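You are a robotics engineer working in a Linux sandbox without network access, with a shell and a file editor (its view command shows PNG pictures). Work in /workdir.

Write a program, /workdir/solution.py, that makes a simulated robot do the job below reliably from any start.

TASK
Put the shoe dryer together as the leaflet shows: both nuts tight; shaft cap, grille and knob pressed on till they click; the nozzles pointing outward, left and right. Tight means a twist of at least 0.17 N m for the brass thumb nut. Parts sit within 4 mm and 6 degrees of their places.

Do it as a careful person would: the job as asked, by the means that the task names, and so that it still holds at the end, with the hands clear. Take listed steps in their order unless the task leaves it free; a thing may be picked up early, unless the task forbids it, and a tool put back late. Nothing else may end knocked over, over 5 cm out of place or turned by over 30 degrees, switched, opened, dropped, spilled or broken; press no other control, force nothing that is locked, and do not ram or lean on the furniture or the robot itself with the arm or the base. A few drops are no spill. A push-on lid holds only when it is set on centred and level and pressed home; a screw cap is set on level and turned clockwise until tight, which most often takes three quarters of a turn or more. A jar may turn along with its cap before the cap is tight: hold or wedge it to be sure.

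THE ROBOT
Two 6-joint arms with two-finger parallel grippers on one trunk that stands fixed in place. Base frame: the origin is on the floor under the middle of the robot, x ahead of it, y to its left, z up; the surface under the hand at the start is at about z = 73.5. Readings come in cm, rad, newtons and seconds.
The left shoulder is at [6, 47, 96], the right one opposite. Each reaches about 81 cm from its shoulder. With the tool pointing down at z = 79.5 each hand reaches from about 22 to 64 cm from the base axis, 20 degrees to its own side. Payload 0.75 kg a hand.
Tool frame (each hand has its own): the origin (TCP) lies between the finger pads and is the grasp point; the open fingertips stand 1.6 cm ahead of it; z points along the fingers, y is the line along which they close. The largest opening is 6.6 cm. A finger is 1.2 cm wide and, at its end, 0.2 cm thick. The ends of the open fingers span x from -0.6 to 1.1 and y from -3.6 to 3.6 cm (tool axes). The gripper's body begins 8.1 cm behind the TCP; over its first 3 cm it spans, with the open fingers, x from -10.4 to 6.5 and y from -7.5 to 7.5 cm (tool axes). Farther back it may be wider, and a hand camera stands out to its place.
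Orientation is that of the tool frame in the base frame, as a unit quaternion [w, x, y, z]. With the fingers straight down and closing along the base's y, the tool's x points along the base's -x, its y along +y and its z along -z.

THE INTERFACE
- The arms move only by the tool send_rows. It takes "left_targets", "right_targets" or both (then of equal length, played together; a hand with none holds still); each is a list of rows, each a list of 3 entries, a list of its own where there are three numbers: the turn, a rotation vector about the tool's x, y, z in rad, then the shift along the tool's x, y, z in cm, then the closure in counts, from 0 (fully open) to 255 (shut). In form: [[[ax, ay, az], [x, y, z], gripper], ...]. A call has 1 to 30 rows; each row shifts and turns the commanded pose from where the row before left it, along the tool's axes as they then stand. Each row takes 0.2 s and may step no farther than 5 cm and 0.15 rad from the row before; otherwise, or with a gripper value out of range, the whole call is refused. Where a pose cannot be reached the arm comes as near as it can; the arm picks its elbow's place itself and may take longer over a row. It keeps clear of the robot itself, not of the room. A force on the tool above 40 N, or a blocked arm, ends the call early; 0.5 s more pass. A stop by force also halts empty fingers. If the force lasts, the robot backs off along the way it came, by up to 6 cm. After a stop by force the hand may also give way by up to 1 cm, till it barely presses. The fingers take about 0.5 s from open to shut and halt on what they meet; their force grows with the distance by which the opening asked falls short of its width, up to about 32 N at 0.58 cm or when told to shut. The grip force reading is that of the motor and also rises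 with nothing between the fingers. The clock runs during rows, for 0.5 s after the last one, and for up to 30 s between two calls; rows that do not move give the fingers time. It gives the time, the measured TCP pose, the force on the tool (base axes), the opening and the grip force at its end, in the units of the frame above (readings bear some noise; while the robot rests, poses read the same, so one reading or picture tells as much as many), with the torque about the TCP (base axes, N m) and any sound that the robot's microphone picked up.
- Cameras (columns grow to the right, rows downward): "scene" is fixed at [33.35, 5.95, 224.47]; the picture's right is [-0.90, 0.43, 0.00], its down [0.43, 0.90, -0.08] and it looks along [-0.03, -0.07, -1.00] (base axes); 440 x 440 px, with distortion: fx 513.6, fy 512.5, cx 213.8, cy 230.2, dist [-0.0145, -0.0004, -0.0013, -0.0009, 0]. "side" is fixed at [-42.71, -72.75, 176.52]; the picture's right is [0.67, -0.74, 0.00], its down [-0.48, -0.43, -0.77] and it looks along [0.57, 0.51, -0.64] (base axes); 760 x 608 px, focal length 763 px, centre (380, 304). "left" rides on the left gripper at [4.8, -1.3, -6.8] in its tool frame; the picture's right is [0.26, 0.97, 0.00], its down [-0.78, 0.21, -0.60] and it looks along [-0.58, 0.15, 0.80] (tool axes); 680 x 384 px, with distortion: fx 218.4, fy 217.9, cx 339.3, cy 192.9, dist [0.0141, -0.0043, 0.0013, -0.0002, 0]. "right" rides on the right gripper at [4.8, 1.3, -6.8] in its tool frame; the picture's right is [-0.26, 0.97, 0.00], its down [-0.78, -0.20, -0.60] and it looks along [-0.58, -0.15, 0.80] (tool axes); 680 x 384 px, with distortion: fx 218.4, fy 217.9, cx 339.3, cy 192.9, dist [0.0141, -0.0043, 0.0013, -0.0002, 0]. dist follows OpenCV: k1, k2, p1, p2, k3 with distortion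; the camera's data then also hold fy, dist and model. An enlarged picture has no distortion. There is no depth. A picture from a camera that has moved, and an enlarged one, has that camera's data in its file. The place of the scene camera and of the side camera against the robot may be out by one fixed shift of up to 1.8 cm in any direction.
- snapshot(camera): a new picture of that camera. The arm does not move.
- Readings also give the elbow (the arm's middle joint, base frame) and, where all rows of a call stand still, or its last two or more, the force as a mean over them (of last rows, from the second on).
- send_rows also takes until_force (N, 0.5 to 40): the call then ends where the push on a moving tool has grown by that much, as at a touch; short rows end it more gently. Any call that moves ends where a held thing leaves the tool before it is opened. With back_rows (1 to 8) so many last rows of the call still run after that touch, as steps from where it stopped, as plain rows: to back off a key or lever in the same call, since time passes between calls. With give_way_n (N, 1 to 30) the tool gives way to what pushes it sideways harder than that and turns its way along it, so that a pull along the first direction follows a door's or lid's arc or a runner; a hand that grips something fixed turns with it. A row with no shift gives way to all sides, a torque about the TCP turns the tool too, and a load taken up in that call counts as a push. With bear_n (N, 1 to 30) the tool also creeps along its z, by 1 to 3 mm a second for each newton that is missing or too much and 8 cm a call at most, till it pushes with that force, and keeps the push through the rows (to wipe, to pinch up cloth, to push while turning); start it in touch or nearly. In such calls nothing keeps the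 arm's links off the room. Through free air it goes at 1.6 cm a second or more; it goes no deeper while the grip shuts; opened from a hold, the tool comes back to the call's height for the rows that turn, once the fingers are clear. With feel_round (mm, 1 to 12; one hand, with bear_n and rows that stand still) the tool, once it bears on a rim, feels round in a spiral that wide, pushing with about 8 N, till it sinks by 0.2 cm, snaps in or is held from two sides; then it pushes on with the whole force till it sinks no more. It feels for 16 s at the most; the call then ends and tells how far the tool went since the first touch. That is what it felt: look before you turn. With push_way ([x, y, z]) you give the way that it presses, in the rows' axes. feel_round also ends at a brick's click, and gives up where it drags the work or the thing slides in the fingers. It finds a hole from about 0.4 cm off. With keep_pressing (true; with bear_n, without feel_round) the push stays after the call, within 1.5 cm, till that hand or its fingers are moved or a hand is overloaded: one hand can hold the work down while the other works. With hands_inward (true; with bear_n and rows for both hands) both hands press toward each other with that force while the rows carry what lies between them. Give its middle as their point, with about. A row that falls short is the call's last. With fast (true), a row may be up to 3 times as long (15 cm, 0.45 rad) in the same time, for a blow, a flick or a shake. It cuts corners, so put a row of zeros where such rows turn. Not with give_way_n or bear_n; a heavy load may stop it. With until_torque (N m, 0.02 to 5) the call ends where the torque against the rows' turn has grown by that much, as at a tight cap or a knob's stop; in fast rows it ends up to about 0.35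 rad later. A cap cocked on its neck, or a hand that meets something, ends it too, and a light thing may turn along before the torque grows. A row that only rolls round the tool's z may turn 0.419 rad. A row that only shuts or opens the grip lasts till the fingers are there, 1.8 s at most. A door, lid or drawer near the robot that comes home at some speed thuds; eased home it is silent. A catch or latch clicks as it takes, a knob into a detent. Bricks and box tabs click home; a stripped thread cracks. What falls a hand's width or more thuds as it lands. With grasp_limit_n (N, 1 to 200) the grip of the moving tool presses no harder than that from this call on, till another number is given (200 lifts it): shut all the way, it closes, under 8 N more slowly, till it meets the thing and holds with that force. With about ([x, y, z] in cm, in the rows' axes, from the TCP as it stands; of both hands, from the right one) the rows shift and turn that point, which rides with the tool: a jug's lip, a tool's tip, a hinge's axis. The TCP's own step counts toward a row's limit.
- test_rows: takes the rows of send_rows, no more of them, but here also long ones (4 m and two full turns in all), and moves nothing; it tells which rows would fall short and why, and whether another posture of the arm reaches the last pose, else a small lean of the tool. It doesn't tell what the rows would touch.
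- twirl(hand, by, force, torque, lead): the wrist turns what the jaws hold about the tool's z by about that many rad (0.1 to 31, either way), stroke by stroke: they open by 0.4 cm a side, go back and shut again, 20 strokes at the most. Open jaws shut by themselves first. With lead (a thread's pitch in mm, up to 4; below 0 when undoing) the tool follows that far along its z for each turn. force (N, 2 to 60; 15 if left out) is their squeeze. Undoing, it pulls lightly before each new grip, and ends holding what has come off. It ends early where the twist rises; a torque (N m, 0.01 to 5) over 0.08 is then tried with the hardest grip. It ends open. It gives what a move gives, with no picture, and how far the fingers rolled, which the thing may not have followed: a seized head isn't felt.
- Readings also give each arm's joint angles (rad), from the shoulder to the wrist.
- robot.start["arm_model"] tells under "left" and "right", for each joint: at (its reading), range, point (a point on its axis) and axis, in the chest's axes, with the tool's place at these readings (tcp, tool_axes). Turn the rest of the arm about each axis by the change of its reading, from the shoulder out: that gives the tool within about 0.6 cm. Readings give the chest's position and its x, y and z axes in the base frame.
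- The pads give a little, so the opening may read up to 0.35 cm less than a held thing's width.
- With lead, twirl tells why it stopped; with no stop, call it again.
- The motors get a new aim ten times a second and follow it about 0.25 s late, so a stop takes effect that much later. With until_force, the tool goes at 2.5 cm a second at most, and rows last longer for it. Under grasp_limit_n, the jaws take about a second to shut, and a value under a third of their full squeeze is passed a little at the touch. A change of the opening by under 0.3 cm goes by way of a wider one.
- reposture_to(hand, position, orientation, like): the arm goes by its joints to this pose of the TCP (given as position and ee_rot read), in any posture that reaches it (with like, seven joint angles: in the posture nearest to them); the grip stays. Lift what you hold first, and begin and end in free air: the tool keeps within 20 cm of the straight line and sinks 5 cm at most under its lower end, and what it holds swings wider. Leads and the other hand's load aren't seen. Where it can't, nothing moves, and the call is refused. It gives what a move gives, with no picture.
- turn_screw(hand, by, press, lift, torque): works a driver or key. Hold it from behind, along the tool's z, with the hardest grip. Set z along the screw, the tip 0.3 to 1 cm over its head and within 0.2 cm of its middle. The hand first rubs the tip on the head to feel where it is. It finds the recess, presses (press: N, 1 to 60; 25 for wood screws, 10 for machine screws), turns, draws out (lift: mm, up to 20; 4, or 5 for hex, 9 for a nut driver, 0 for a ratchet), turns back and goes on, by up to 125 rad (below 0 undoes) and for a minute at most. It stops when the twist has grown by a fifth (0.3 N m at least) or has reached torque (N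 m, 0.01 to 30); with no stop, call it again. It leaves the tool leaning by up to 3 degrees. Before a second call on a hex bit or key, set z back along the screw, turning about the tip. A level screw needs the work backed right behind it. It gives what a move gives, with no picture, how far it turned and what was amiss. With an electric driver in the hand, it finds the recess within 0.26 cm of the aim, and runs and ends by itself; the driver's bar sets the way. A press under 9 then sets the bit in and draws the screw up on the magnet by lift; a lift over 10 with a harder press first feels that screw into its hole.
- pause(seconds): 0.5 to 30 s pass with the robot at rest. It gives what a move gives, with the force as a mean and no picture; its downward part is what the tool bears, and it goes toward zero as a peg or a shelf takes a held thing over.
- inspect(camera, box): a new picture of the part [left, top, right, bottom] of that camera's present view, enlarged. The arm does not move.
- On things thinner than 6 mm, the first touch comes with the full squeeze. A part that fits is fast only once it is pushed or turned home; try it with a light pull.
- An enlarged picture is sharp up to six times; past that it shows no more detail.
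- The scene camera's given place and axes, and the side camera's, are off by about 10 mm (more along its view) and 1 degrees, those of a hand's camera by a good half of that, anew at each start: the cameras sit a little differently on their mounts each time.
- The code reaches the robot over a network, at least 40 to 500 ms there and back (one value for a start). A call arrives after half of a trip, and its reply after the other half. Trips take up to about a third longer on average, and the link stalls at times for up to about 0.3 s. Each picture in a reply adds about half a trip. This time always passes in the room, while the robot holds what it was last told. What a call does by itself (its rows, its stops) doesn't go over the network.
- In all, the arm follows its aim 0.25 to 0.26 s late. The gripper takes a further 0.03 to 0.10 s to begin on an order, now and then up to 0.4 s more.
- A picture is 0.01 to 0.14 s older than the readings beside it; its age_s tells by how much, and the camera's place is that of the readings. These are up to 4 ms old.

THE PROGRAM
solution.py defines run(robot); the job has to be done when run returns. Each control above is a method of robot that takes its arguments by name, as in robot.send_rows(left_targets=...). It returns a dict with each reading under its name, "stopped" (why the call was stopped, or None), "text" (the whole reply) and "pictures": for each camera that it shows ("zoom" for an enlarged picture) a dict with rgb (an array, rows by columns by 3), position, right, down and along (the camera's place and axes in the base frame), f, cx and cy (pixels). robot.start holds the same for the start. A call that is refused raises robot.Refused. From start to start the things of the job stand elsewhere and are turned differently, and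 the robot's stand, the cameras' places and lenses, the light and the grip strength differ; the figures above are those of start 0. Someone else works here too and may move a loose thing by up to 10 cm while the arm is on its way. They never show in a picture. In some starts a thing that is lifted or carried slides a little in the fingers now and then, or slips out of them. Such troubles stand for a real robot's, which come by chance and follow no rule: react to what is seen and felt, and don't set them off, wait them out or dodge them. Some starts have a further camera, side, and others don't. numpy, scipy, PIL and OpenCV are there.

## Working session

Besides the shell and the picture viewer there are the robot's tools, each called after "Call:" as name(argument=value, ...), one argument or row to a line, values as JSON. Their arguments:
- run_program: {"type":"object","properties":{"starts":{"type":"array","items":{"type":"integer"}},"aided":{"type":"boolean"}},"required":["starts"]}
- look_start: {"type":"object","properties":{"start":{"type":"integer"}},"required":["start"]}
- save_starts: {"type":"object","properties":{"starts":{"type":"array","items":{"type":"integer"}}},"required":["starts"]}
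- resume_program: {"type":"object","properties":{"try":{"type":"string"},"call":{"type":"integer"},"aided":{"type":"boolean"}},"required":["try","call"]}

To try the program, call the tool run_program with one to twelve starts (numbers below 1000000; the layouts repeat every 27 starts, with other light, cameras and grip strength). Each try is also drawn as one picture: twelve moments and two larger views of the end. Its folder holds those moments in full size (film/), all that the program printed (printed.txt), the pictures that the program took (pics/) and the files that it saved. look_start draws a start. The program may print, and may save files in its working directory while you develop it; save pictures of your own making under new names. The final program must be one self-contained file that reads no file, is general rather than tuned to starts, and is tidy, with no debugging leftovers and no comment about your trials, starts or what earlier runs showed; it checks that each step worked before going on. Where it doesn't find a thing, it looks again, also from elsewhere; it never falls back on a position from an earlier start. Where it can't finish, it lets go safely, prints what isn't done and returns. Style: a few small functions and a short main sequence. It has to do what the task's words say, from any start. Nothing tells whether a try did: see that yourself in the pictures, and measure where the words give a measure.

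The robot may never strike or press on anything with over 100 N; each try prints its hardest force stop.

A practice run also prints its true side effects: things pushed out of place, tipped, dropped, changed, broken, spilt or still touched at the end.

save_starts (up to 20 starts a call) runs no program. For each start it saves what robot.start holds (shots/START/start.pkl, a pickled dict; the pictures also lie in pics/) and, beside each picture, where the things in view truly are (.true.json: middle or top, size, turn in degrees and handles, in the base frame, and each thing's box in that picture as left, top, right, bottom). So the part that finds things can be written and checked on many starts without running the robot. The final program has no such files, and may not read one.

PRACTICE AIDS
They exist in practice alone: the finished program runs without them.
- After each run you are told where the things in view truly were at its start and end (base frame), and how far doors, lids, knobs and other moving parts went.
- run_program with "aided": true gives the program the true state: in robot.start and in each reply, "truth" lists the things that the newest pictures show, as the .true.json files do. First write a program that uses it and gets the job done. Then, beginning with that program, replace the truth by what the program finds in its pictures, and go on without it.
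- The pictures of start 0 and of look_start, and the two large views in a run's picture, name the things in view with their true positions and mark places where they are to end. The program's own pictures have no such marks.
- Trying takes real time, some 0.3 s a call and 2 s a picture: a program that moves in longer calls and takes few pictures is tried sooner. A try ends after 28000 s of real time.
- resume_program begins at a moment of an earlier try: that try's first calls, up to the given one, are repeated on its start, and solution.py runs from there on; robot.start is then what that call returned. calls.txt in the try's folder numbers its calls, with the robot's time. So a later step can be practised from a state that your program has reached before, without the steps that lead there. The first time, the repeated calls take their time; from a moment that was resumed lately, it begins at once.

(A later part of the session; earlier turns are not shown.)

```bash
cd /workdir && for d in runs/038_start*; do echo == $d; tail -n 25 $d/log.txt | cut -c1-220; echo -- printed; tail -n 12 $d/printed.txt | cut -c1-220; done
```

```text
== runs/038_start189
  face 0.89 0.28 1.0
  track nut 0.62 166 0.62 [-0.02 -0.03  0.02] [-0.38  0.02  1.54]
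     [o008] c46
  face 0.92 0.17 1.0
   ease 1.72 left 0.59 [1.8 5.4 1.4] stopped in row 4 (right hand): the force
   ease 0.59 left 0.83 [-0.4 -4.6  3.3] None
   ease 0.83 left 0.73 [ 1.  -1.2  9.6] None
   ease 0.73 left 0.76 [ 2.7  0.1 11.5] None
INJECT FAILED the fingers do not get round the nut
INJECT [-0.    0.02  1.  ]
  travel right [ 24. -66. 106.] risk 2.6 35
Traceback (most recent call last):
  File "solution.py", line 2690, in run
    try: f(robot)
         ~^^^^^^^
  File "solution.py", line 2719, in run
    print('INJECT',nut.T[:3,2]); free_hands(cell); nut.T=raised(nut.T,3); recover(cell,[nut],None,False)
                                                                          ~~~~~~~^^^^^^^^^^^^^^^^^^^^^^^
  File "solution.py", line 2525, in recover
    look_for_lost(cell, lost.pop(), slot)
    ~~~~~~~~~~~~~^^^^^^^^^^^^^^^^^^^^^^^^
  File "solution.py", line 2513, in look_for_lost
    level = FEET + (DECK if bench.fitted(SLOTS["lid"][0]) else 0.55)
                                         ~~~~~^^^^^^^
KeyError: 'lid'
-- printed
== runs/038_start191
     [o008] c48
  face 0.87 0.16 1.0
   ease 1.2 left 0.17 [-2.6 -3.9  2.2] None
  at pick [0.06 0.16 0.03]
  hold 0.6 168 2.38 [-0.12 -0.05  0.01  0.04 -0.29 -0.1 ]
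     [o009] c54
  travel right [ 29.46 -40.35  78.02] risk 1.1 32
    TEXT 55 heard: thud
INJECT FAILED the nut is not in the fingers
INJECT [0.77 0.05 0.64]
  travel right [ 24. -66. 106.] risk 0.8 23
Traceback (most recent call last):
  File "solution.py", line 2690, in run
    try: f(robot)
         ~^^^^^^^
  File "solution.py", line 2719, in run
    print('INJECT',nut.T[:3,2]); free_hands(cell); nut.T=raised(nut.T,3); recover(cell,[nut],None,False)
                                                                          ~~~~~~~^^^^^^^^^^^^^^^^^^^^^^^
  File "solution.py", line 2525, in recover
    look_for_lost(cell, lost.pop(), slot)
    ~~~~~~~~~~~~~^^^^^^^^^^^^^^^^^^^^^^^^
  File "solution.py", line 2513, in look_for_lost
    level = FEET + (DECK if bench.fitted(SLOTS["lid"][0]) else 0.55)
                                         ~~~~~^^^^^^^
KeyError: 'lid'
-- printed
== runs/038_start208
   lower [ 0.   -0.01  0.4 ] [-6.7  1.8  1.8]
   lower [-0.03 -0.03  0.26] [-4.   1.9  2.5]
   lower [-0.04 -0.02  0.16] [-3.5  1.1  2.4]
   lower [-0.07 -0.02  0.  ] [-3.7  1.4  2.3]
   lower [-0.06 -0.03 -0.01] [-5.6  2.5  4.2]
   lower [-0.03 -0.03 -0.02] [-7.2  3.   7. ]
  track nut 0.67 142 0.67 [-0.26 -0.1   0.02] [-1.44 -0.02  0.71]
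     [o011] c68
INJECT FAILED there is no way to get at the part
INJECT [ 0.02 -1.    0.01]
  travel right [ 24. -66. 106.] risk 0.8 23
Traceback (most recent call last):
  File "solution.py", line 2690, in run
    try: f(robot)
         ~^^^^^^^
  File "solution.py", line 2719, in run
    print('INJECT',nut.T[:3,2]); free_hands(cell); nut.T=raised(nut.T,3); recover(cell,[nut],None,False)
                                                                          ~~~~~~~^^^^^^^^^^^^^^^^^^^^^^^
  File "solution.py", line 2525, in recover
    look_for_lost(cell, lost.pop(), slot)
    ~~~~~~~~~~~~~^^^^^^^^^^^^^^^^^^^^^^^^
  File "solution.py", line 2513, in look_for_lost
    level = FEET + (DECK if bench.fitted(SLOTS["lid"][0]) else 0.55)
                                         ~~~~~^^^^^^^
KeyError: 'lid'
-- printed
== runs/038_start274
      3 [ 0.15 -0.08] 0.41 [1.2 1.2 0.3] [-0.51 -0.33 -0.08] [ 0.16 -0.08]
      4 [ 0.16 -0.06] 0.38 [-0.4 -0.1  1.5] [-0.62 -0.32 -0.08] [ 0.16 -0.08]
      5 [ 0.19 -0.03] 0.25 [0.1 1.1 0.9] [-0.61 -0.21 -0.08] [ 0.16 -0.08]
      6 [ 0.13 -0.12] 0.06 [1.  0.8 1.7] [-0.61 -0.21 -0.07] [ 0.16 -0.08]
      7 [ 0.14 -0.12] 0.05 [-1.4 -3.   2.7] [-0.61 -0.21 -0.07] [ 0.16 -0.08]
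      8 [ 0.16 -0.09] 0.02 [-1.1 -0.3  1.8] [-0.72 -0.19 -0.07] [ 0.16 -0.08]
      9 [ 0.21 -0.04] -0.3 [-0.5 -0.7  1.1] [-0.72 -0.19 -0.07] [ 0.16 -0.08]
      10 [ 0.2  -0.01] -0.35 [-0.5  0.7  1.2] [-0.72 -0.19 -0.07] [ 0.16 -0.08]
      11 [ 0.22 -0.04] -0.44 [0.8 2.8 1. ] [-0.72 -0.19 -0.07] [ 0.16 -0.08]
   lower [-0.   -0.    0.41] [0.8 2.8 1. ]
   lower [-0.01 -0.    0.37] [0.9 1.5 2.2]
   lower [-0.04  0.06  0.25] [0.3 1.3 1.8]
   lower [-0.03  0.1   0.14] [0.8 2.  6. ]
   lower [-0.03  0.1   0.13] [-0.4  0.4  6.8]
  hold 0.51 144 2.34 [-0.02  0.01  0.07  0.6   1.34  0.04]
     [o049] c224
   in 0.06 [-0.02 -0.02  1.  ]
  housing 0.64 525 [-0.06 -0.   -0.12] [-0.01  0.66 -0.07]
     [o050] c228
  track nut 0.56 143 0.56 [-0.01 -0.02  0.17] [-0.54  1.66  0.05]
     [o051] c229
  face 0.76 0.12 1.0
  FINAL nut False [ 0.11 -0.09  0.19  0.84  0.52 -0.  ]
== done nut call 229 cpu 30 wall 243
  travel right [  2. -80. 106.] risk 1.6 46
-- printed
== runs/038_start276
     [o005] c36
  travel left [28.4  0.  91.5] risk 1.1 32
     [o006] c39
  travel left [ 24.  66. 106.] risk 1.1 32
  travel right [ 30.4 -26.   91.5] risk 0.9 26
  found knob 0.6 [ 26.97 -33.44  73.5 ] 1.0
     [o007] c43
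SEARCHED [ 26.97 -33.44  73.5 ]
INJECT FAILED there is no way to get at the part
INJECT [0. 0. 1.]
  travel right [ 24. -66. 106.] risk 0.9 25
Traceback (most recent call last):
  File "solution.py", line 2690, in run
    try: f(robot)
         ~^^^^^^^
  File "solution.py", line 2719, in run
    print('INJECT',nut.T[:3,2]); free_hands(cell); nut.T=raised(nut.T,3); recover(cell,[nut],None,False)
                                                                          ~~~~~~~^^^^^^^^^^^^^^^^^^^^^^^
  File "solution.py", line 2525, in recover
    look_for_lost(cell, lost.pop(), slot)
    ~~~~~~~~~~~~~^^^^^^^^^^^^^^^^^^^^^^^^
  File "solution.py", line 2513, in look_for_lost
    level = FEET + (DECK if bench.fitted(SLOTS["lid"][0]) else 0.55)
                                         ~~~~~^^^^^^^
KeyError: 'lid'
-- printed
== runs/038_start287
     [o005] c38
  travel left [28.4  0.  91.5] risk 1.1 32
     [o006] c41
  travel left [ 24.  66. 106.] risk 1.1 32
  travel right [ 30.4 -26.   91.5] risk 0.9 26
  found knob 0.71 [ 30.36 -27.25  73.5 ] 1.0
     [o007] c45
SEARCHED [ 30.36 -27.25  73.5 ]
INJECT FAILED there is no way to get at the part
INJECT [-0.  0.  1.]
  travel right [ 24. -66. 106.] risk 0.9 25
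Traceback (most recent call last):
  File "solution.py", line 2690, in run
    try: f(robot)
         ~^^^^^^^
  File "solution.py", line 2719, in run
    print('INJECT',nut.T[:3,2]); free_hands(cell); nut.T=raised(nut.T,3); recover(cell,[nut],None,False)
                                                                          ~~~~~~~^^^^^^^^^^^^^^^^^^^^^^^
  File "solution.py", line 2525, in recover
    look_for_lost(cell, lost.pop(), slot)
    ~~~~~~~~~~~~~^^^^^^^^^^^^^^^^^^^^^^^^
  File "solution.py", line 2513, in look_for_lost
    level = FEET + (DECK if bench.fitted(SLOTS["lid"][0]) else 0.55)
                                         ~~~~~^^^^^^^
KeyError: 'lid'
-- printed
```

```bash
cd /workdir && cat exp/flip.py exp/common.py exp/full.py && cat src/k_job.py
```

```text
import time
T0=time.time(); CAP[0]=650
def flip(cell,nut):
    b=cell.bench
    for down in (1,0,0),(0.001,0,1):
        terrain=b.terrain(nut); picks=b.options('nut',nut.T,terrain); moves=[]
        for against,place in itertools.islice(b.free_spots(nut,terrain,()),6):
            for a in range(0,360,45):
                T=resting('nut',shifted(flat(0,0,0,a*DEG)@tipped(down),place),0)
                puts={s:c for s,(c,_) in b.options('nut',T,terrain).items()}
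                moves.append(b.joined(nut,picks,puts,T))
        carry_out(cell,cheapest(moves))
def tighten(cell,nut): nut.fast=True
@logged
def run(robot):
    cell=Cell(Counted(robot)); cell.start()
    for k in ('fan','cap','filter','pot','lid'): del SLOTS[k]
    try:
        cell.bench.things=[t for t in cell.bench.things if t.kind!='knob']; print('SEARCHED',cell.search('knob').T[:3,3])
        for nut in cell.bench.loose('nut'):
            try: flip(cell,nut)
            except Trouble as t: print('INJECT FAILED',t)
            print('INJECT',nut.T[:3,2]); free_hands(cell); nut.T=raised(nut.T,3); recover(cell,[nut],None,False)
        for slot in SLOTS['nut']: fill(cell,slot)
    finally: stand_down(cell)


import pickle,sys,os
np.set_printoptions(precision=2,suppress=True,linewidth=200)
CAP=[2600]; SHOWN=[0]; CALLS=[0]; TRUTH={}; AUDITS=[0]
NAMES={'dryer housing':'housing','dryer lid':'lid','yellow fan wheel':'fan','red shaft cap':'cap','blue filter':'filter','green charcoal pot':'pot','long air tube':'long tube','short air tube':'short tube','orange nozzle':'nozzle'}
def audit(cell,view):
    n=cell.robot.n; tr={(t['name'],)+tuple(np.round(t['centre'])):t for k in range(n-9,n+1) for t in TRUTH.get(k,[])}
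    for t in tr.values():
        k=NAMES.get(t['name']); c=np.array(t['centre'])
        if k:
            d=min([norm((x.middle()-c)[:2]) for x in cell.bench.all(k)],default=99)
            if d>(1.2 if k!='nozzle' else 1.8 if t.get('tilt',0)<5 else 3.5): print('  AUDIT',k,c,t.get('tilt',0),round(d,1))
    if AUDITS[0]<3: pickle.dump(dict(pic=view.dump,camera=view.camera,truth=list(tr.values()),start={k:v for k,v in cell.robot.start.items() if k!='pictures'}),open('over%d.pkl'%AUDITS[0],'wb'))
    AUDITS[0]+=1; show(view,*[(t.shape,t.T) for t in cell.bench.things])
def show(view,*fits):
    im=(255*(view.rgb[:,:,::-1]/255.)**0.7).astype('u1').copy()
    for shape,T in fits:
        rows=view.visible(shape,T,3000)
        if len(rows):
            _,at,n=view.project(rows,T); d,s=view.nearest_edges(at,n,rows[:,6],3)
            for a,dd,ss in zip(at,d,s): cv2.circle(im,tuple(np.round(a*4).astype(int)),3,(0,255,0) if abs(dd)<1.5 and ss>.25 else (0,0,255),-1,cv2.LINE_AA,2)
    os.makedirs('o',exist_ok=True); cv2.imwrite('o/%03d.jpg'%SHOWN[0],im); print('     [o%03d] c%d'%(SHOWN[0],CALLS[0])); SHOWN[0]+=1
class Counted:
    def __init__(s,robot,n=0): s.r,s.n,s.start,s.Refused=robot,n,robot.start,robot.Refused
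    def __getattr__(s,k):
        f=getattr(s.r,k)
        def g(**kw):
            if s.n>CAP[0]: raise SystemError('call cap')
            s.n+=1; CALLS[0]=s.n; r=f(**kw); s.last=r
            for t in r.get('truth',[]): TRUTH.setdefault(s.n,[]).append(t)
            for l in r['text'].splitlines():
                if any(w in l.lower() for w in('sound','click','heard','thud','short','crack')): print('    TEXT',s.n,l[:300])
            return r
        return g
def save(cell,tag):
    b=cell.bench; slots=[s for v in SLOTS.values() for s in v]
    st=dict(n=cell.robot.n,start=cell.robot.start,cal=(cell.calibration.state,cell.calibration.cover),busy=cell.busy,ground=b.ground,table=b.table,
      things=[(t.kind,t.T,[i for i,s in enumerate(slots) if s is t.slot]) for t in b.things],
      stiction={s:a.stiction for s,a in cell.arms.items()},arms={s:(a.lag,a.closure,b.things.index(a.load) if a.load else None,a.held,a.reply) for s,a in cell.arms.items()})
    import gzip; pickle.dump(st,gzip.open(f'st_{tag}.pkl','wb',1)); print('== saved',tag,'call',cell.robot.n,flush=True)
def restore(robot,f):
    import gzip; st=pickle.load(gzip.open(f)); robot=Counted(robot,st['n']); robot.start=st['start']; cell=Cell(robot); b=cell.bench; slots=[s for v in SLOTS.values() for s in v]
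    cell.calibration.state,cell.calibration.cover=st['cal']; cell.busy,b.ground,b.table=st['busy'],st['ground'],st['table']
    for k,T,i in st['things']: b.things.append(Thing(k,T)); b.things[-1].slot=slots[i[0]] if i else None
    for s,(lag,cl,ld,held,reply) in st['arms'].items():
        a=cell.arms[s]; a.lag,a.closure,a.load,a.held=lag,cl,None if ld is None else b.things[ld],held; a.note(reply)
        if 'stiction' in st: a.stiction=st['stiction'][s]
    return cell
def logged(f):
    def run(robot):
        sys.stdout=open('log.txt','w',buffering=1)
        try: f(robot)
        except Exception:
            import traceback; traceback.print_exc(file=sys.stdout)
        finally: sys.stdout.close(); sys.stdout=sys.__stdout__
    return run
def brief(r): return ' | '.join(l for l in r['text'].splitlines() if not any(l.startswith(w) for w in('left_pos','right_pos','left_ee','right_ee','chest','left_joint','right_joint','left_elbow','right_elbow','left_mean','right_mean','left_grasp','right_grasp')))
START=int(os.getcwd().split('start')[-1]) if 'start' in os.getcwd() else -1
import time
T0=time.time(); _run=run
@logged
def run(robot): _run(Counted(robot))


# ---------------------------------------------------------------- the job

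def carry_out(cell, move):
    if move.cost == np.inf:
        raise Trouble("there is no way to get at the part")
    print("MOVE", move.thing.kind, move.side, bool(move.slot), round(move.cost, 1), move.pick[:3, 3], move.pick[:3, 2], move.goal[:3, 3])  #dbg
    arm = cell.use(move.side)
    if move.slot and move.slot.kind == "lid":
        cell.travel(arm, raised(move.goal @ inv(move.thing.T) @ move.pick, 5))
        cell.keep_sight(arm)
    if not reach_for(cell, arm, move.thing, move.pick):
        return
    pick(cell, arm, move.thing)
    if move.slot:
        mount(cell, arm, move.slot)
    else:
        put_down(cell, arm, move.goal)


def free_hands(cell):
    """Set down whatever is held."""
    for arm in cell.arms.values():
        if arm.load:
            put_down(cell, arm, cell.bench.parking(arm.load, arm.chain, arm.held))
        elif arm.width < 1.5:
            arm.grip(1.8)


def look_for_lost(cell, thing, slot):
    """Look from close by for a thing that was lost: in its slot, on the housing and, if it is small, on the table."""
    bench, place, slot, thing.slot = cell.bench, thing.middle(), thing.slot or slot, None
    bench.things = [other for other in bench.things if other is not thing]
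    bench.strays.add(thing.kind)
    high = thing.T[2, 3] > TABLE + 0.3
    over = high and box_gaps(bench.housing.T, place[None, :2])[0] < 2
    if over and slot and slot.kind == thing.kind:
        thing.T = goal_for(cell, slot, thing.T)
        if confirm(cell, cell.peer(thing.middle(), np.array([6, 9, 13]) + thing.shape.radius), thing, slot):
            return bench.things.append(thing)
    if thing.kind == "lid":
        cell.find_lid()
    elif over or high and thing.kind in SMALL:
        level = FEET + (DECK if bench.fitted(SLOTS["lid"][0]) else 0.55)
        arm = cell.peer(np.r_[place[:2], TABLE + level * over], (14, 18, 24))
        if not (over and cell.scan(arm, thing.kind, (bench.housing.middle(), 15), level)) and thing.kind in SMALL:
            cell.scan(arm, thing.kind, (place, 15))


def recover(cell, lost, slot, afresh):
    """After trouble: empty the hands, and find out where everything is."""
    free_hands(cell)
    if any(thing.slot for thing in lost):
        cell.follow_housing(cell.overview())
    while lost:
        look_for_lost(cell, lost.pop(), slot)
    cell.take_stock(afresh)


def persist(cell, step, done, slot=None):
    """Repeat a step till it is done."""
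    troubles, lost, shaken = 0, [], False
    for _ in range(30):
        try:
            if shaken:
                recover(cell, lost, slot, troubles % 3 == 0)
            if done():
                return
            shaken = False
            cell.bench.furnish()
            step()
        except Trouble as trouble:
            print("Trouble:", trouble)
            troubles, shaken = troubles + 1, True
            lost += [trouble.lost] if trouble.lost else []
            cell.bench.failed += [cell.arms[cell.busy].tool()] if cell.busy else []
            if troubles > 11:
                raise
    raise Trouble("the parts keep being in each other's way")


def bring_in_reach(cell):
    """Clear a way and slide the housing to where the arms can do every step."""
    bench = cell.bench
    for kind in GRIPS:
        with contextlib.suppress(Trouble):
            while bench.missing(kind):
                cell.search(kind)
    site = bench.best_site()
    bench.reserved = bench.swept(site)
    print("SITE", bench.housing.T[:3, 3], site[:3, 3])  #dbg

    def step():
        way = [thing for thing in bench.loose() if bench.in_path(site, carry(thing.T, thing.shape.corners))]
        carry_out(cell, cheapest(bench.aside(thing, []) for thing in way)) if way else tug(cell, site)

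    persist(cell, step, lambda: norm((bench.housing.T - site)[:2, 3]) < 1.5)
    bench.reserved = []


def is_done(bench, slot):
    thing = bench.fitted(slot)
    return thing is not None and (thing.fast or slot.kind not in SNAPPING + ("nut",))


def fill(cell, slot):
    """Get a slot's part in and fast, after seeing to any of an earlier step that has come loose."""
    earlier = itertools.takewhile(lambda slots: all(other is not slot for other in slots), SLOTS.values())
    earlier = list(itertools.chain(*earlier))

    def step():
        for other in earlier:
            if not is_done(cell.bench, other):
                return fill(cell, other)
        if cell.bench.fitted(slot):
            return (tighten if slot.kind == "nut" else push_home)(cell, cell.bench.fitted(slot))
        if not cell.bench.loose(slot.kind):
            cell.take_stock()
        if not cell.bench.loose(slot.kind):
            cell.search(slot.kind)
        move = cell.bench.next_move(slot)
        carry_out(cell, move)
        if move.slot is not slot:
            move.thing.slot = None

    persist(cell, step, lambda: is_done(cell.bench, slot), slot)
    print("== done", slot.kind, "call", cell.robot.n, "cpu", round(time.process_time()), "wall", round(time.time() - T0))  #dbg


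def review(cell):
    """See from above that no nozzle has been brushed since it was put on; look closer at any that seems so."""
    bench, view = cell.bench, cell.overview()
    housing = cell.fit_housing(view, bench.housing.T, 0, ON_TABLE).T
    for slot in SLOTS["nozzle"]:
        nozzle, T = bench.fitted(slot), housing @ slot.place
        view.blockers = [hull for thing in bench.things if thing is not nozzle for hull in thing.hulls()]
        fit = locate(nozzle.shape, [view], T, doubt((1, 1, 0.1), (1, 1, 15)), 1.0)
        print("  REVIEW", round(fit.score, 2), offset(fit.T, T) * np.r_[1, 1, 1, [1 / DEG] * 3])  #dbg
        if fit.score < 0.25 or abs(offset(fit.T, T)[5]) > 4 * DEG:
            look_for_lost(cell, nozzle, slot)
            fill(cell, slot)


def stand_down(cell):
    """Leave the hands empty and clear, as far as that can be done."""
    for step in (free_hands, free_hands, lambda cell: cell.use(None)):
        try:
            step(cell)
        except (Trouble, ValueError, cell.robot.Refused) as trouble:
            print("Trouble:", trouble)


def run(robot):
    cell = Cell(robot)
    try:
        cell.start()
        save(cell, "survey")  #dbg
        bring_in_reach(cell)
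        for slots in SLOTS.values():
            for slot in cell.bench.in_order(slots):
                fill(cell, slot)
        review(cell)
    except (Trouble, ValueError, robot.Refused) as trouble:
        import traceback; traceback.print_exc(file=sys.stdout)  #dbg
        print("Stopped:", trouble)
    stand_down(cell)
    undone = [slot.kind for slot in ALL_SLOTS if not is_done(cell.bench, slot)]
    print("Not done: " + ", ".join(undone) if undone else "The shoe dryer is put together.")
```

```bash
cd /workdir && wc src/*.py && for d in runs/038_start*; do echo == $d; grep "SEARCHED\|found knob\|INJECT\|MOVE\|Trouble\|face" $d/log.txt | cut -c1-160; done
```

```text
   245   1133   8843 src/a_geom.py
   144   1049   7189 src/b_models.py
   211   1415  10726 src/c_track.py
   160    991   7394 src/d_chain.py
   204   1145   9733 src/e_arm.py
   231   1703  13224 src/f_find.py
   188   1244   9146 src/g_plan.py
   293   2207  17500 src/h_bench.py
   297   1878  16024 src/i_cell.py
   495   3325  24571 src/j_hands.py
   169    748   6819 src/k_job.py
  2637  16838 131169 total
== runs/038_start189
  found knob 0.66 [ 28.63 -13.43  73.5 ] 1.0
  found knob 0.6 [ 28.55 -13.55  73.5 ] 1.0
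SEARCHED [ 28.55 -13.55  73.5 ]
MOVE nut right False 6.5 [25.72 10.16 75.47] [-0.08  0.76 -0.64] [ 36.1  -53.3   74.69]
  face 0.89 0.28 1.0
  face 0.92 0.17 1.0
INJECT FAILED the fingers do not get round the nut
INJECT [-0.    0.02  1.  ]
    print('INJECT',nut.T[:3,2]); free_hands(cell); nut.T=raised(nut.T,3); recover(cell,[nut],None,False)
== runs/038_start191
  found knob 0.71 [23.25 -0.31 73.5 ] 1.0
  found knob 0.92 [23.35 -0.36 73.5 ] 1.0
SEARCHED [23.35 -0.36 73.5 ]
MOVE nut right False 8.9 [25.22 12.42 75.53] [-0.21  0.66 -0.72] [ 28.1  -38.9   74.69]
  face 0.82 0.13 1.0
  face 0.87 0.16 1.0
INJECT FAILED the nut is not in the fingers
INJECT [0.77 0.05 0.64]
    print('INJECT',nut.T[:3,2]); free_hands(cell); nut.T=raised(nut.T,3); recover(cell,[nut],None,False)
== runs/038_start208
  found knob 0.72 [24.51  0.16 73.5 ] 1.0
  found knob 0.77 [24.55  0.43 73.5 ] 1.0
SEARCHED [24.55  0.43 73.5 ]
MOVE nut right False 12.0 [55.48 -3.54 75.12] [ 0.6 -0.  -0.8] [ 55.3  -46.9   74.69]
  face 0.87 0.12 1.0
  face 0.87 0.11 1.0
INJECT FAILED there is no way to get at the part
INJECT [ 0.02 -1.    0.01]
    print('INJECT',nut.T[:3,2]); free_hands(cell); nut.T=raised(nut.T,3); recover(cell,[nut],None,False)
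== runs/038_start274
  found knob 0.6 [ 27.71 -52.02  73.5 ] 1.0
SEARCHED [ 27.71 -52.02  73.5 ]
MOVE nut right True 1.6 [ 26.45 -23.9   75.45] [ 0.  0. -1.] [ 38.88 -14.61  80.7 ]
  face 0.86 0.13 1.0
  face 0.82 0.13 1.0
  face 0.86 0.12 1.0
MOVE nut right True 2.5 [ 29.05 -40.35  75.41] [-0.12  0.   -0.99] [39.34 -3.49 80.7 ]
  face 0.92 0.25 1.0
  face 0.92 0.21 1.0
  face 0.76 0.12 1.0
== runs/038_start276
  found knob 0.69 [ 27.49 -33.74  73.5 ] 1.0
  found knob 0.6 [ 26.97 -33.44  73.5 ] 1.0
SEARCHED [ 26.97 -33.44  73.5 ]
INJECT FAILED there is no way to get at the part
INJECT [0. 0. 1.]
    print('INJECT',nut.T[:3,2]); free_hands(cell); nut.T=raised(nut.T,3); recover(cell,[nut],None,False)
== runs/038_start287
  found knob 0.65 [ 30.53 -27.23  73.5 ] 1.0
  found knob 0.71 [ 30.36 -27.25  73.5 ] 1.0
SEARCHED [ 30.36 -27.25  73.5 ]
INJECT FAILED there is no way to get at the part
INJECT [-0.  0.  1.]
    print('INJECT',nut.T[:3,2]); free_hands(cell); nut.T=raised(nut.T,3); recover(cell,[nut],None,False)
```

```bash
cd /workdir && cat src/h_bench.py
```

```text
# ---------------------------------------------------------------- planning moves

Slot = collections.namedtuple("Slot", "kind place rim")
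SLOTS = {  # each part's place on the housing, and the height at which it first meets its seat
    "fan": [Slot("fan", flat(0, 0, 1.8), 4.75)],
    "cap": [Slot("cap", flat(0, 0, 4.0), 4.75)],
    "filter": [Slot("filter", flat(x, y, 0.6, math.pi / 2), 3.4) for x, y in GUIDES],
    "pot": [Slot("pot", flat(x, y, 0.6), 1.5) for x, y in RINGS],
    "lid": [Slot("lid", flat(0, 0, RIM), 7.85)],
    "nut": [Slot("nut", flat(x, y, DECK + THREAD), 7.85) for x, y in STUDS],
    "grille": [Slot("grille", flat(0, 0, DECK - 0.28), DECK)],
    "knob": [Slot("knob", flat(*TIMER, DECK), 7.3)],
    "tube": [Slot("long tube" if y > 0 else "short tube", flat(x, y, DECK), 8.6) for x, y in SPIGOTS],
    "nozzle": [Slot("nozzle", flat(x, y, z - SPIGOT, math.pi * (x < 0)), z)
               for x, y in SPIGOTS for z in [DECK + (14.2 if y > 0 else 8.2)]],
}
ALL_SLOTS = [slot for slots in SLOTS.values() for slot in slots]
Move = collections.namedtuple("Move", "cost thing side pick goal slot")
NO_MOVE = Move(np.inf, None, None, None, None, None)


def cheapest(moves):
    return min(moves, key=lambda move: move.cost, default=NO_MOVE)


def tippy(kind, T):
    """A cost for setting a thing down so that it may topple or roll."""
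    return TIPPY.get(kind, 0) if T[2, 2] > 0.9 else 4 * (kind == "nut")


def box_gaps(T, points):
    """How far the points lie outside the footprint of a housing at T."""
    local = abs((points - T[..., None, :2, 3]) @ T[..., :2, :2]) - (13.5, 7.5)
    return norm(np.maximum(local, 0), axis=-1) + np.minimum(local.max(-1), 0)


class Bench:
    """What stands where, and how it can be moved."""

    def __init__(self, chains):
        self.chains, self.things, self.reserved, self.failed, self.ghosts, self.strays = chains, [], [], [], [], set()
        self.ground, self.table = np.full(Terrain.SIZE, TABLE - 0.1, np.float32), np.zeros(Terrain.SIZE, bool)
        self.grid = table_grid(Terrain.CELL, *[(a + 0.1, a + Terrain.CELL * n) for a, n in zip(Terrain.LOW, Terrain.SIZE)])

    def all(self, kind):
        return [thing for thing in self.things if thing.kind == kind]

    def loose(self, kind=None):
        return [t for t in self.things if t.kind in GRIPS and t.slot is None and kind in (None, t.kind)]

    def missing(self, kind):
        return KINDS[kind].count - len(self.all(kind))

    @property
    def housing(self):
        return self.all("housing")[0]

    def fitted(self, slot):
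        return next((thing for thing in self.things if thing.slot is slot), None)

    def on_housing(self, thing):
        return box_gaps(self.housing.T, thing.middle()[None, :2])[0] < 0.5

    def aloft(self, thing):
        """Whether a thing lies on the housing or, being the lid, on anything else."""
        return self.on_housing(thing) or thing.kind == "lid" and thing.T[2, 3] > TABLE + 0.6

    def hear(self, snapped, place):
        """Note that the snap-on part nearest to a place has gone home, or come off."""
        thing = min((t for t in self.things if t.kind in SNAPPING), key=lambda t: norm(t.middle() - place), default=None)
        if thing and thing.slot:
            thing.fast = snapped

    def furnish(self):
        """Add the filters' stand, and lift what stands on the rack or seems sunk in the table."""
        filters = self.all("filter")
        if len(filters) == 2 and not self.all("stand") and norm(filters[0].middle() - filters[1].middle()) < 6:
            x, y, _ = (filters[0].middle() + filters[1].middle()) / 2
            self.things.append(Thing("stand", flat(x, y, TABLE, yaw_of(filters[0].T))))
        for thing in self.loose():
            thing.T = max(thing.T, resting(thing.kind, thing.T, 0), key=lambda T: T[2, 3])
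        for rack, thing in itertools.product(self.all("rack"), self.loose()):
            if (abs(carry(inv(rack.T), thing.T[:3, 3])) < (12.9, 2.7, 2)).all() and thing.T[2, 2] > 0.98:
                thing.T[2, 3] = TABLE + 0.8

    def terrain(self, *without):
        hulls = [hull for thing in self.things if thing not in without for hull in thing.hulls()]
        return Terrain(self.ground, PLATFORM.hulls + hulls, self.failed)

    def options(self, kind, T, terrain, extra=0):
        return {side: best_turns(chain, kind, T, terrain, extra) for side, chain in self.chains.items()}

    def seatings(self, kind, goal, terrain, extra=0):
        """Per arm, the cost of seating a part with each grip."""
        return {side: cost + seating_costs(kind) for side, (cost, _) in self.options(kind, goal, terrain, extra).items()}

    def strokes(self, T, terrain):
        """The best way to spin a nut at T: its cost, the arm, the tool's first pose and the free angle."""
        spins, ways = np.linspace(-2.7, 2.7, 19), []
        for (side, chain), lean in itertools.product(self.chains.items(), (0, 3, 6)):
            x, y, _ = T[:3, 3] - chain.shoulder
            axis = pose(T[:3, 3] + 0.65 * UP, about_z(math.atan2(y, x)) @ about_y(-lean * DEG) @ DOWNWARD)
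            tools = np.array([axis @ flat(0, 0, 0, spin) @ pose(-PADS) for spin in spins])
            cost = efforts(chain, tools, terrain, 3.8)
            ways += [(cost[k:k + n + 1].mean() + lean / 2 + 20 / n, side, tools[k], spins[k + n] - spins[k])
                     for n in (13, 10, 7, 4) for k in range(len(spins) - n)]
        return min(ways, key=lambda way: way[0])

    def joined(self, thing, picks, puts, goal, slot=None):
        moves = []
        for side, (cost, tools) in picks.items():
            best = np.argmin(cost + puts[side])
            moves.append(Move(cost[best] + puts[side][best], thing, side, tools[best], goal, slot))
        return cheapest(moves)

    def direct(self, thing, slot, terrain):
        goal = self.housing.T @ slot.place
        return self.joined(thing, self.options(thing.kind, thing.T, terrain),
                           self.seatings(thing.kind, goal, terrain), goal, slot)

    def relay(self, thing, slot, terrain):
        """The best move to a free seat, in any turn, from which the thing can go on to the slot."""
        kind, moves = thing.kind, []
        picks, seats = self.options(kind, thing.T, terrain), self.seatings(kind, self.housing.T @ slot.place, terrain)
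        for other, yaw in itertools.product(ALL_SLOTS, range(0, 360, 45) if kind == "nozzle" else [0]):
            stop = other._replace(place=other.place @ flat(0, 0, 0, yaw * DEG))
            if other.kind == kind and not self.fitted(other) and norm(self.housing.T @ stop.place - thing.T) > 0.6:
                puts = self.seatings(kind, self.housing.T @ stop.place, terrain)
                move = self.joined(thing, picks, puts, self.housing.T @ stop.place, stop)
                moves.append(move._replace(cost=move.cost + min((puts[side] + seats[side]).min() for side in SIDES)))
        return cheapest(moves)

    def free_spots(self, thing, terrain, shun):
        """Roomy places on the table within easy reach, with what speaks against each."""
        bare = (terrain.levels[0] < TABLE) & self.table
        for T in self.reserved:
            bare &= box_gaps(T, self.grid[..., :2]) > 1.5
        room = Terrain.CELL * cv2.distanceTransform(bare.astype(np.uint8), cv2.DIST_L2, 3)[::8, ::8]
        places = self.grid[::8, ::8]
        room = room - norm(thing.shape.corners[:, :2], axis=1).max()
        far = np.min([norm(places - chain.shoulder, axis=2) for chain in self.chains.values()], 0)
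        cost = 6 / room.clip(0.1, 6) + 0.15 * np.maximum(far - 60, 0) + 0.3 * np.maximum(27 - places[..., 0], 0)
        cost[(room < 1.0) | (abs(places[..., 1]) > 54) | (far > 72)] = np.inf
        for place in shun:
            cost += 0.5 * np.maximum(16 - norm(places[..., :2] - place[:2], axis=2), 0)
        while np.isfinite(cost.min()):
            best = np.unravel_index(cost.argmin(), cost.shape)
            yield cost[best], places[best]
            cost[norm(places - places[best], axis=2) < 6] = np.inf

    def detour(self, thing, goals, terrain, shun=()):
        """The best move to a spot on the table from which the thing can go on to one of the goals."""
        kind, moves = thing.kind, []
        picks = self.options(kind, thing.T, terrain)
        if not any(np.isfinite(cost).any() for cost, _ in picks.values()):
            return NO_MOVE
        seats = [self.seatings(kind, goal, terrain) for goal in goals]
        for against, place in itertools.islice(self.free_spots(thing, terrain, shun), 24 if kind != "nozzle" else 9):
            for rest in rests_of(kind):
                T = resting(kind, shifted(rest, place), 0)
                puts = {side: cost for side, (cost, _) in self.options(kind, T, terrain).items()}
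                move = self.joined(thing, picks, puts, T)
                onward = min((puts[side] + seat[side]).min() for side in SIDES for seat in seats)
                moves.append(move._replace(cost=move.cost + against + min(onward, 30 - 11 * T[2, 2]) + tippy(kind, T)))
        return cheapest(moves)

    def parking(self, thing, chain, held):
        """Where a held thing can be set down; if need be, just as it hangs in the hand."""
        terrain = self.terrain(thing)
        spots = [(against + tippy(thing.kind, rest), resting(thing.kind, shifted(rest, place), 0))
                 for against, place in itertools.islice(self.free_spots(thing, terrain, ()), 16)
                 for rest in rests_of(thing.kind)]
        spots += [(against + 25, resting(thing.kind, pose(spot[:3, 3], about_z(yaw * DEG) @ DOWNWARD @ held[:3, :3]), 0.6))
                  for against, spot in spots[::len(rests_of(thing.kind))] for yaw in range(0, 360, 45)]
        turns = np.array([flat(0, 0, 0, a * DEG) for a in (range(0, 360, 12) if thing.kind in ROUND else [0])])
        return min(spots, key=lambda s: s[0] + efforts(chain, s[1] @ turns @ inv(held), terrain, opening(thing.kind)).min())[1]

    def goals(self, kind):
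        base = self.reserved[-1] if self.reserved else self.housing.T
        return [base @ slot.place for slot in ALL_SLOTS if slot.kind == kind]

    def blocker(self, thing, goal, spared):
        """A loose thing that is in the way of picking this one up, or of seating it."""
        def possible(without):
            terrain = self.terrain(thing, *without)
            picks = self.options(thing.kind, thing.T, terrain)
            seats = [np.zeros(1)] if goal is None else self.seatings(thing.kind, goal, terrain).values()
            return min(cost.min() for cost, _ in picks.values()) + min(cost.min() for cost in seats) < 22

        ends = [thing.middle()] + ([] if goal is None else [goal[:3, 3]])
        others = sorted((t for t in self.loose() if t not in spared and t.kind not in ("lid", "filter")),
                        key=lambda t: min(norm(t.middle() - end) for end in ends))[:8]
        if possible([]) or not possible(others):
            return None
        return next((t for t in others if possible([t])), None) or next(
            t for k, t in enumerate(others) if possible(others[:k + 1]))

    def aside(self, thing, shun, spared=()):
        """The next move toward getting a thing out of the way."""
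        move = self.detour(thing, self.goals(thing.kind), self.terrain(thing), shun)
        other = None if move.cost < np.inf or len(spared) > 3 else self.blocker(thing, None, [thing, *spared])
        return self.aside(other, [thing.middle(), *shun], [thing, *spared]) if other else move

    def next_move(self, slot, brushed=()):
        """The next move toward filling a slot; if need be, one that brushes other loose parts."""
        goal, things = self.housing.T @ slot.place, self.loose(slot.kind)
        terrains = {thing: self.terrain(thing, *brushed) for thing in things}
        move = cheapest(self.direct(thing, slot, terrains[thing]) for thing in things)
        if move.cost < 16:
            return move
        staged = cheapest(self.relay(thing, slot, terrains[thing]) for thing in things)
        if slot.kind not in TIPPY or staged.cost > 30:
            staged = cheapest([staged] + [self.detour(thing, [goal], terrains[thing]) for thing in things])
        if min(move.cost, staged.cost - 3) < 30:
            return move if move.cost < staged.cost + 3 else staged
        for thing in things:
            other = None if brushed else self.blocker(thing, goal, [thing])
            aside = self.aside(other, [thing.middle(), goal[:3, 3]], [thing]) if other else NO_MOVE
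            if aside.cost < np.inf:
                return aside
        near = [t for t in self.loose() if min(norm(t.middle() - thing.middle()) for thing in things) < 9]
        best = cheapest([move, staged])
        return best if best.cost < np.inf or brushed else self.next_move(slot, near)

    def in_order(self, slots):
        """Those far from the arm that brings the parts first, and of these the low ones."""
        y = sum(thing.T[1, 3] for thing in self.loose(slots[0].kind))
        shoulder = self.chains["left" if y > 0 else "right"].shoulder
        return sorted(slots, key=lambda s: (-norm((self.housing.T @ s.place)[:2, 3] - shoulder[:2]) // 8, s.rim))

    def toil(self, T, picks, cramps):
        """About what the job costs with the housing at T, given the costs of each pick and of each slot's tightness."""
        total = sum(min(self.strokes(T @ slot.place, None)[0], 60) for slot in SLOTS["nut"])
        for slot, cramp in zip(ALL_SLOTS, cramps):
            seats = self.seatings(slot.kind, T @ slot.place, None, cramp)
            direct = [(picks[thing][side][0] + seats[side]).min() for thing in self.loose(slot.kind) for side in SIDES]
            staged = min(seats[side].min() for side in SIDES) + (30 if slot.kind == "lid" else 12)
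            total += 0.5 * min(*direct, staged, 100)
        return total

    def tugs(self, T, terrain):
        """The best way to slide the housing to T by the wall that leads."""
        way = (self.housing.T[:3, :3].T @ (T[:3, 3] - self.housing.T[:3, 3]))[:2]
        walls, moves = np.array([13.3, 7.3]), []
        front = np.argmax(abs(way) / walls)
        along = np.eye(2)[1 - front]
        for aside in (0, -1.3, 1.3, -2.6, 2.6):
            place = np.clip(way * walls[front] / abs(way[front]) + aside * along, 2 * along - walls, walls - 2 * along)
            grips = np.array([pinch(WALL, (*place, WALL.heights[0]), (turns + (1 - front) / 2) * math.pi, lean * DEG)
                              for turns in (0, 1) for lean in range(-50, 51, 10)])
            for side, chain in self.chains.items():
                cost = efforts(chain, self.housing.T @ grips, terrain, 2.2) + efforts(chain, T @ grips, None, 2.2)
                tool = self.housing.T @ grips[cost.argmin()]
                moves.append(Move(cost.min() + 2 * abs(aside), self.housing, side, tool, T, None))
        return cheapest(moves)

    def swept(self, T):
        return [shifted(self.housing.T, k * (T - self.housing.T)[:3, 3]) for k in np.linspace(0, 1, 9)]

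    def in_path(self, T, points):
        gaps = box_gaps(np.array(self.swept(T)), points[:, :2]).min(1)
        return gaps[1:].min() < min(gaps[0] - 0.1, 1.5)

    def best_site(self):
        """Where the housing should stand so that the arms can do every step."""
        start, fixed = self.housing.T, self.terrain(*self.loose(), *self.all("stand"))
        clear = self.terrain(self.housing, *self.loose(), *self.all("stand"))
        picks = {thing: self.options(thing.kind, thing.T, clear) for thing in self.loose()}
        box = Terrain(np.zeros_like(self.ground), self.housing.hulls())
        cramps = [crowding(start @ slot.place @ grips_of(slot.kind), box, opening(slot.kind)) for slot in ALL_SLOTS]
        clutter = self.grid[::3, ::3][((self.ground > TABLE + 1) | ~self.table)[::3, ::3]]
        clutter = clutter[norm(clutter - start[:3, 3], axis=1) < 45]
        outlines = {t: carry(t.T, np.r_[t.shape.corners, t.shape.edges[::2, :3]]) for t in self.things if t is not self.housing}
        sites = []
        for dx, dy in itertools.product(np.arange(-24, 4, 2), np.arange(-18, 24, 2)):
            T = shifted(start, (dx, dy, 0))
            way = [t for t, points in outlines.items() if self.in_path(T, points)]
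            if math.hypot(dx, dy) > 3 and all(t.kind in ROUND + ("nozzle",) for t in way) and not self.in_path(T, clutter):
                cost = 1 + 0.05 * math.hypot(dx, dy) + 2.5 * len(way) + 0.3 * self.tugs(T, fixed).cost
                sites += [(cost + self.toil(T, picks, cramps), T)] if cost < np.inf else []
        sites = sorted(sites, key=lambda site: site[0])[:14] + [(self.toil(start, picks, cramps), start)]
        return min(sites, key=lambda site: site[0] + self.shut_in(site[1]))[1]

    def shut_in(self, T):
        """A penalty for loose things that the closed housing at T would keep from being picked up."""
        hulls = [h for t in self.all("rack") for h in t.hulls()] + [h.moved(T) for h in SHAPES["closed housing"].hulls]
        terrain = Terrain(self.ground, PLATFORM.hulls + hulls)
        near = [t for t in self.loose() if t.kind != "filter" and box_gaps(T, t.middle()[None, :2])[0] < 16
                and not self.in_path(T, carry(t.T, t.shape.corners))]
        costs = [min(cost.min() for cost, _ in self.options(t.kind, t.T, terrain).values()) for t in near]
        return sum(np.clip(cost - 5, 0, 40) for cost in costs)
```

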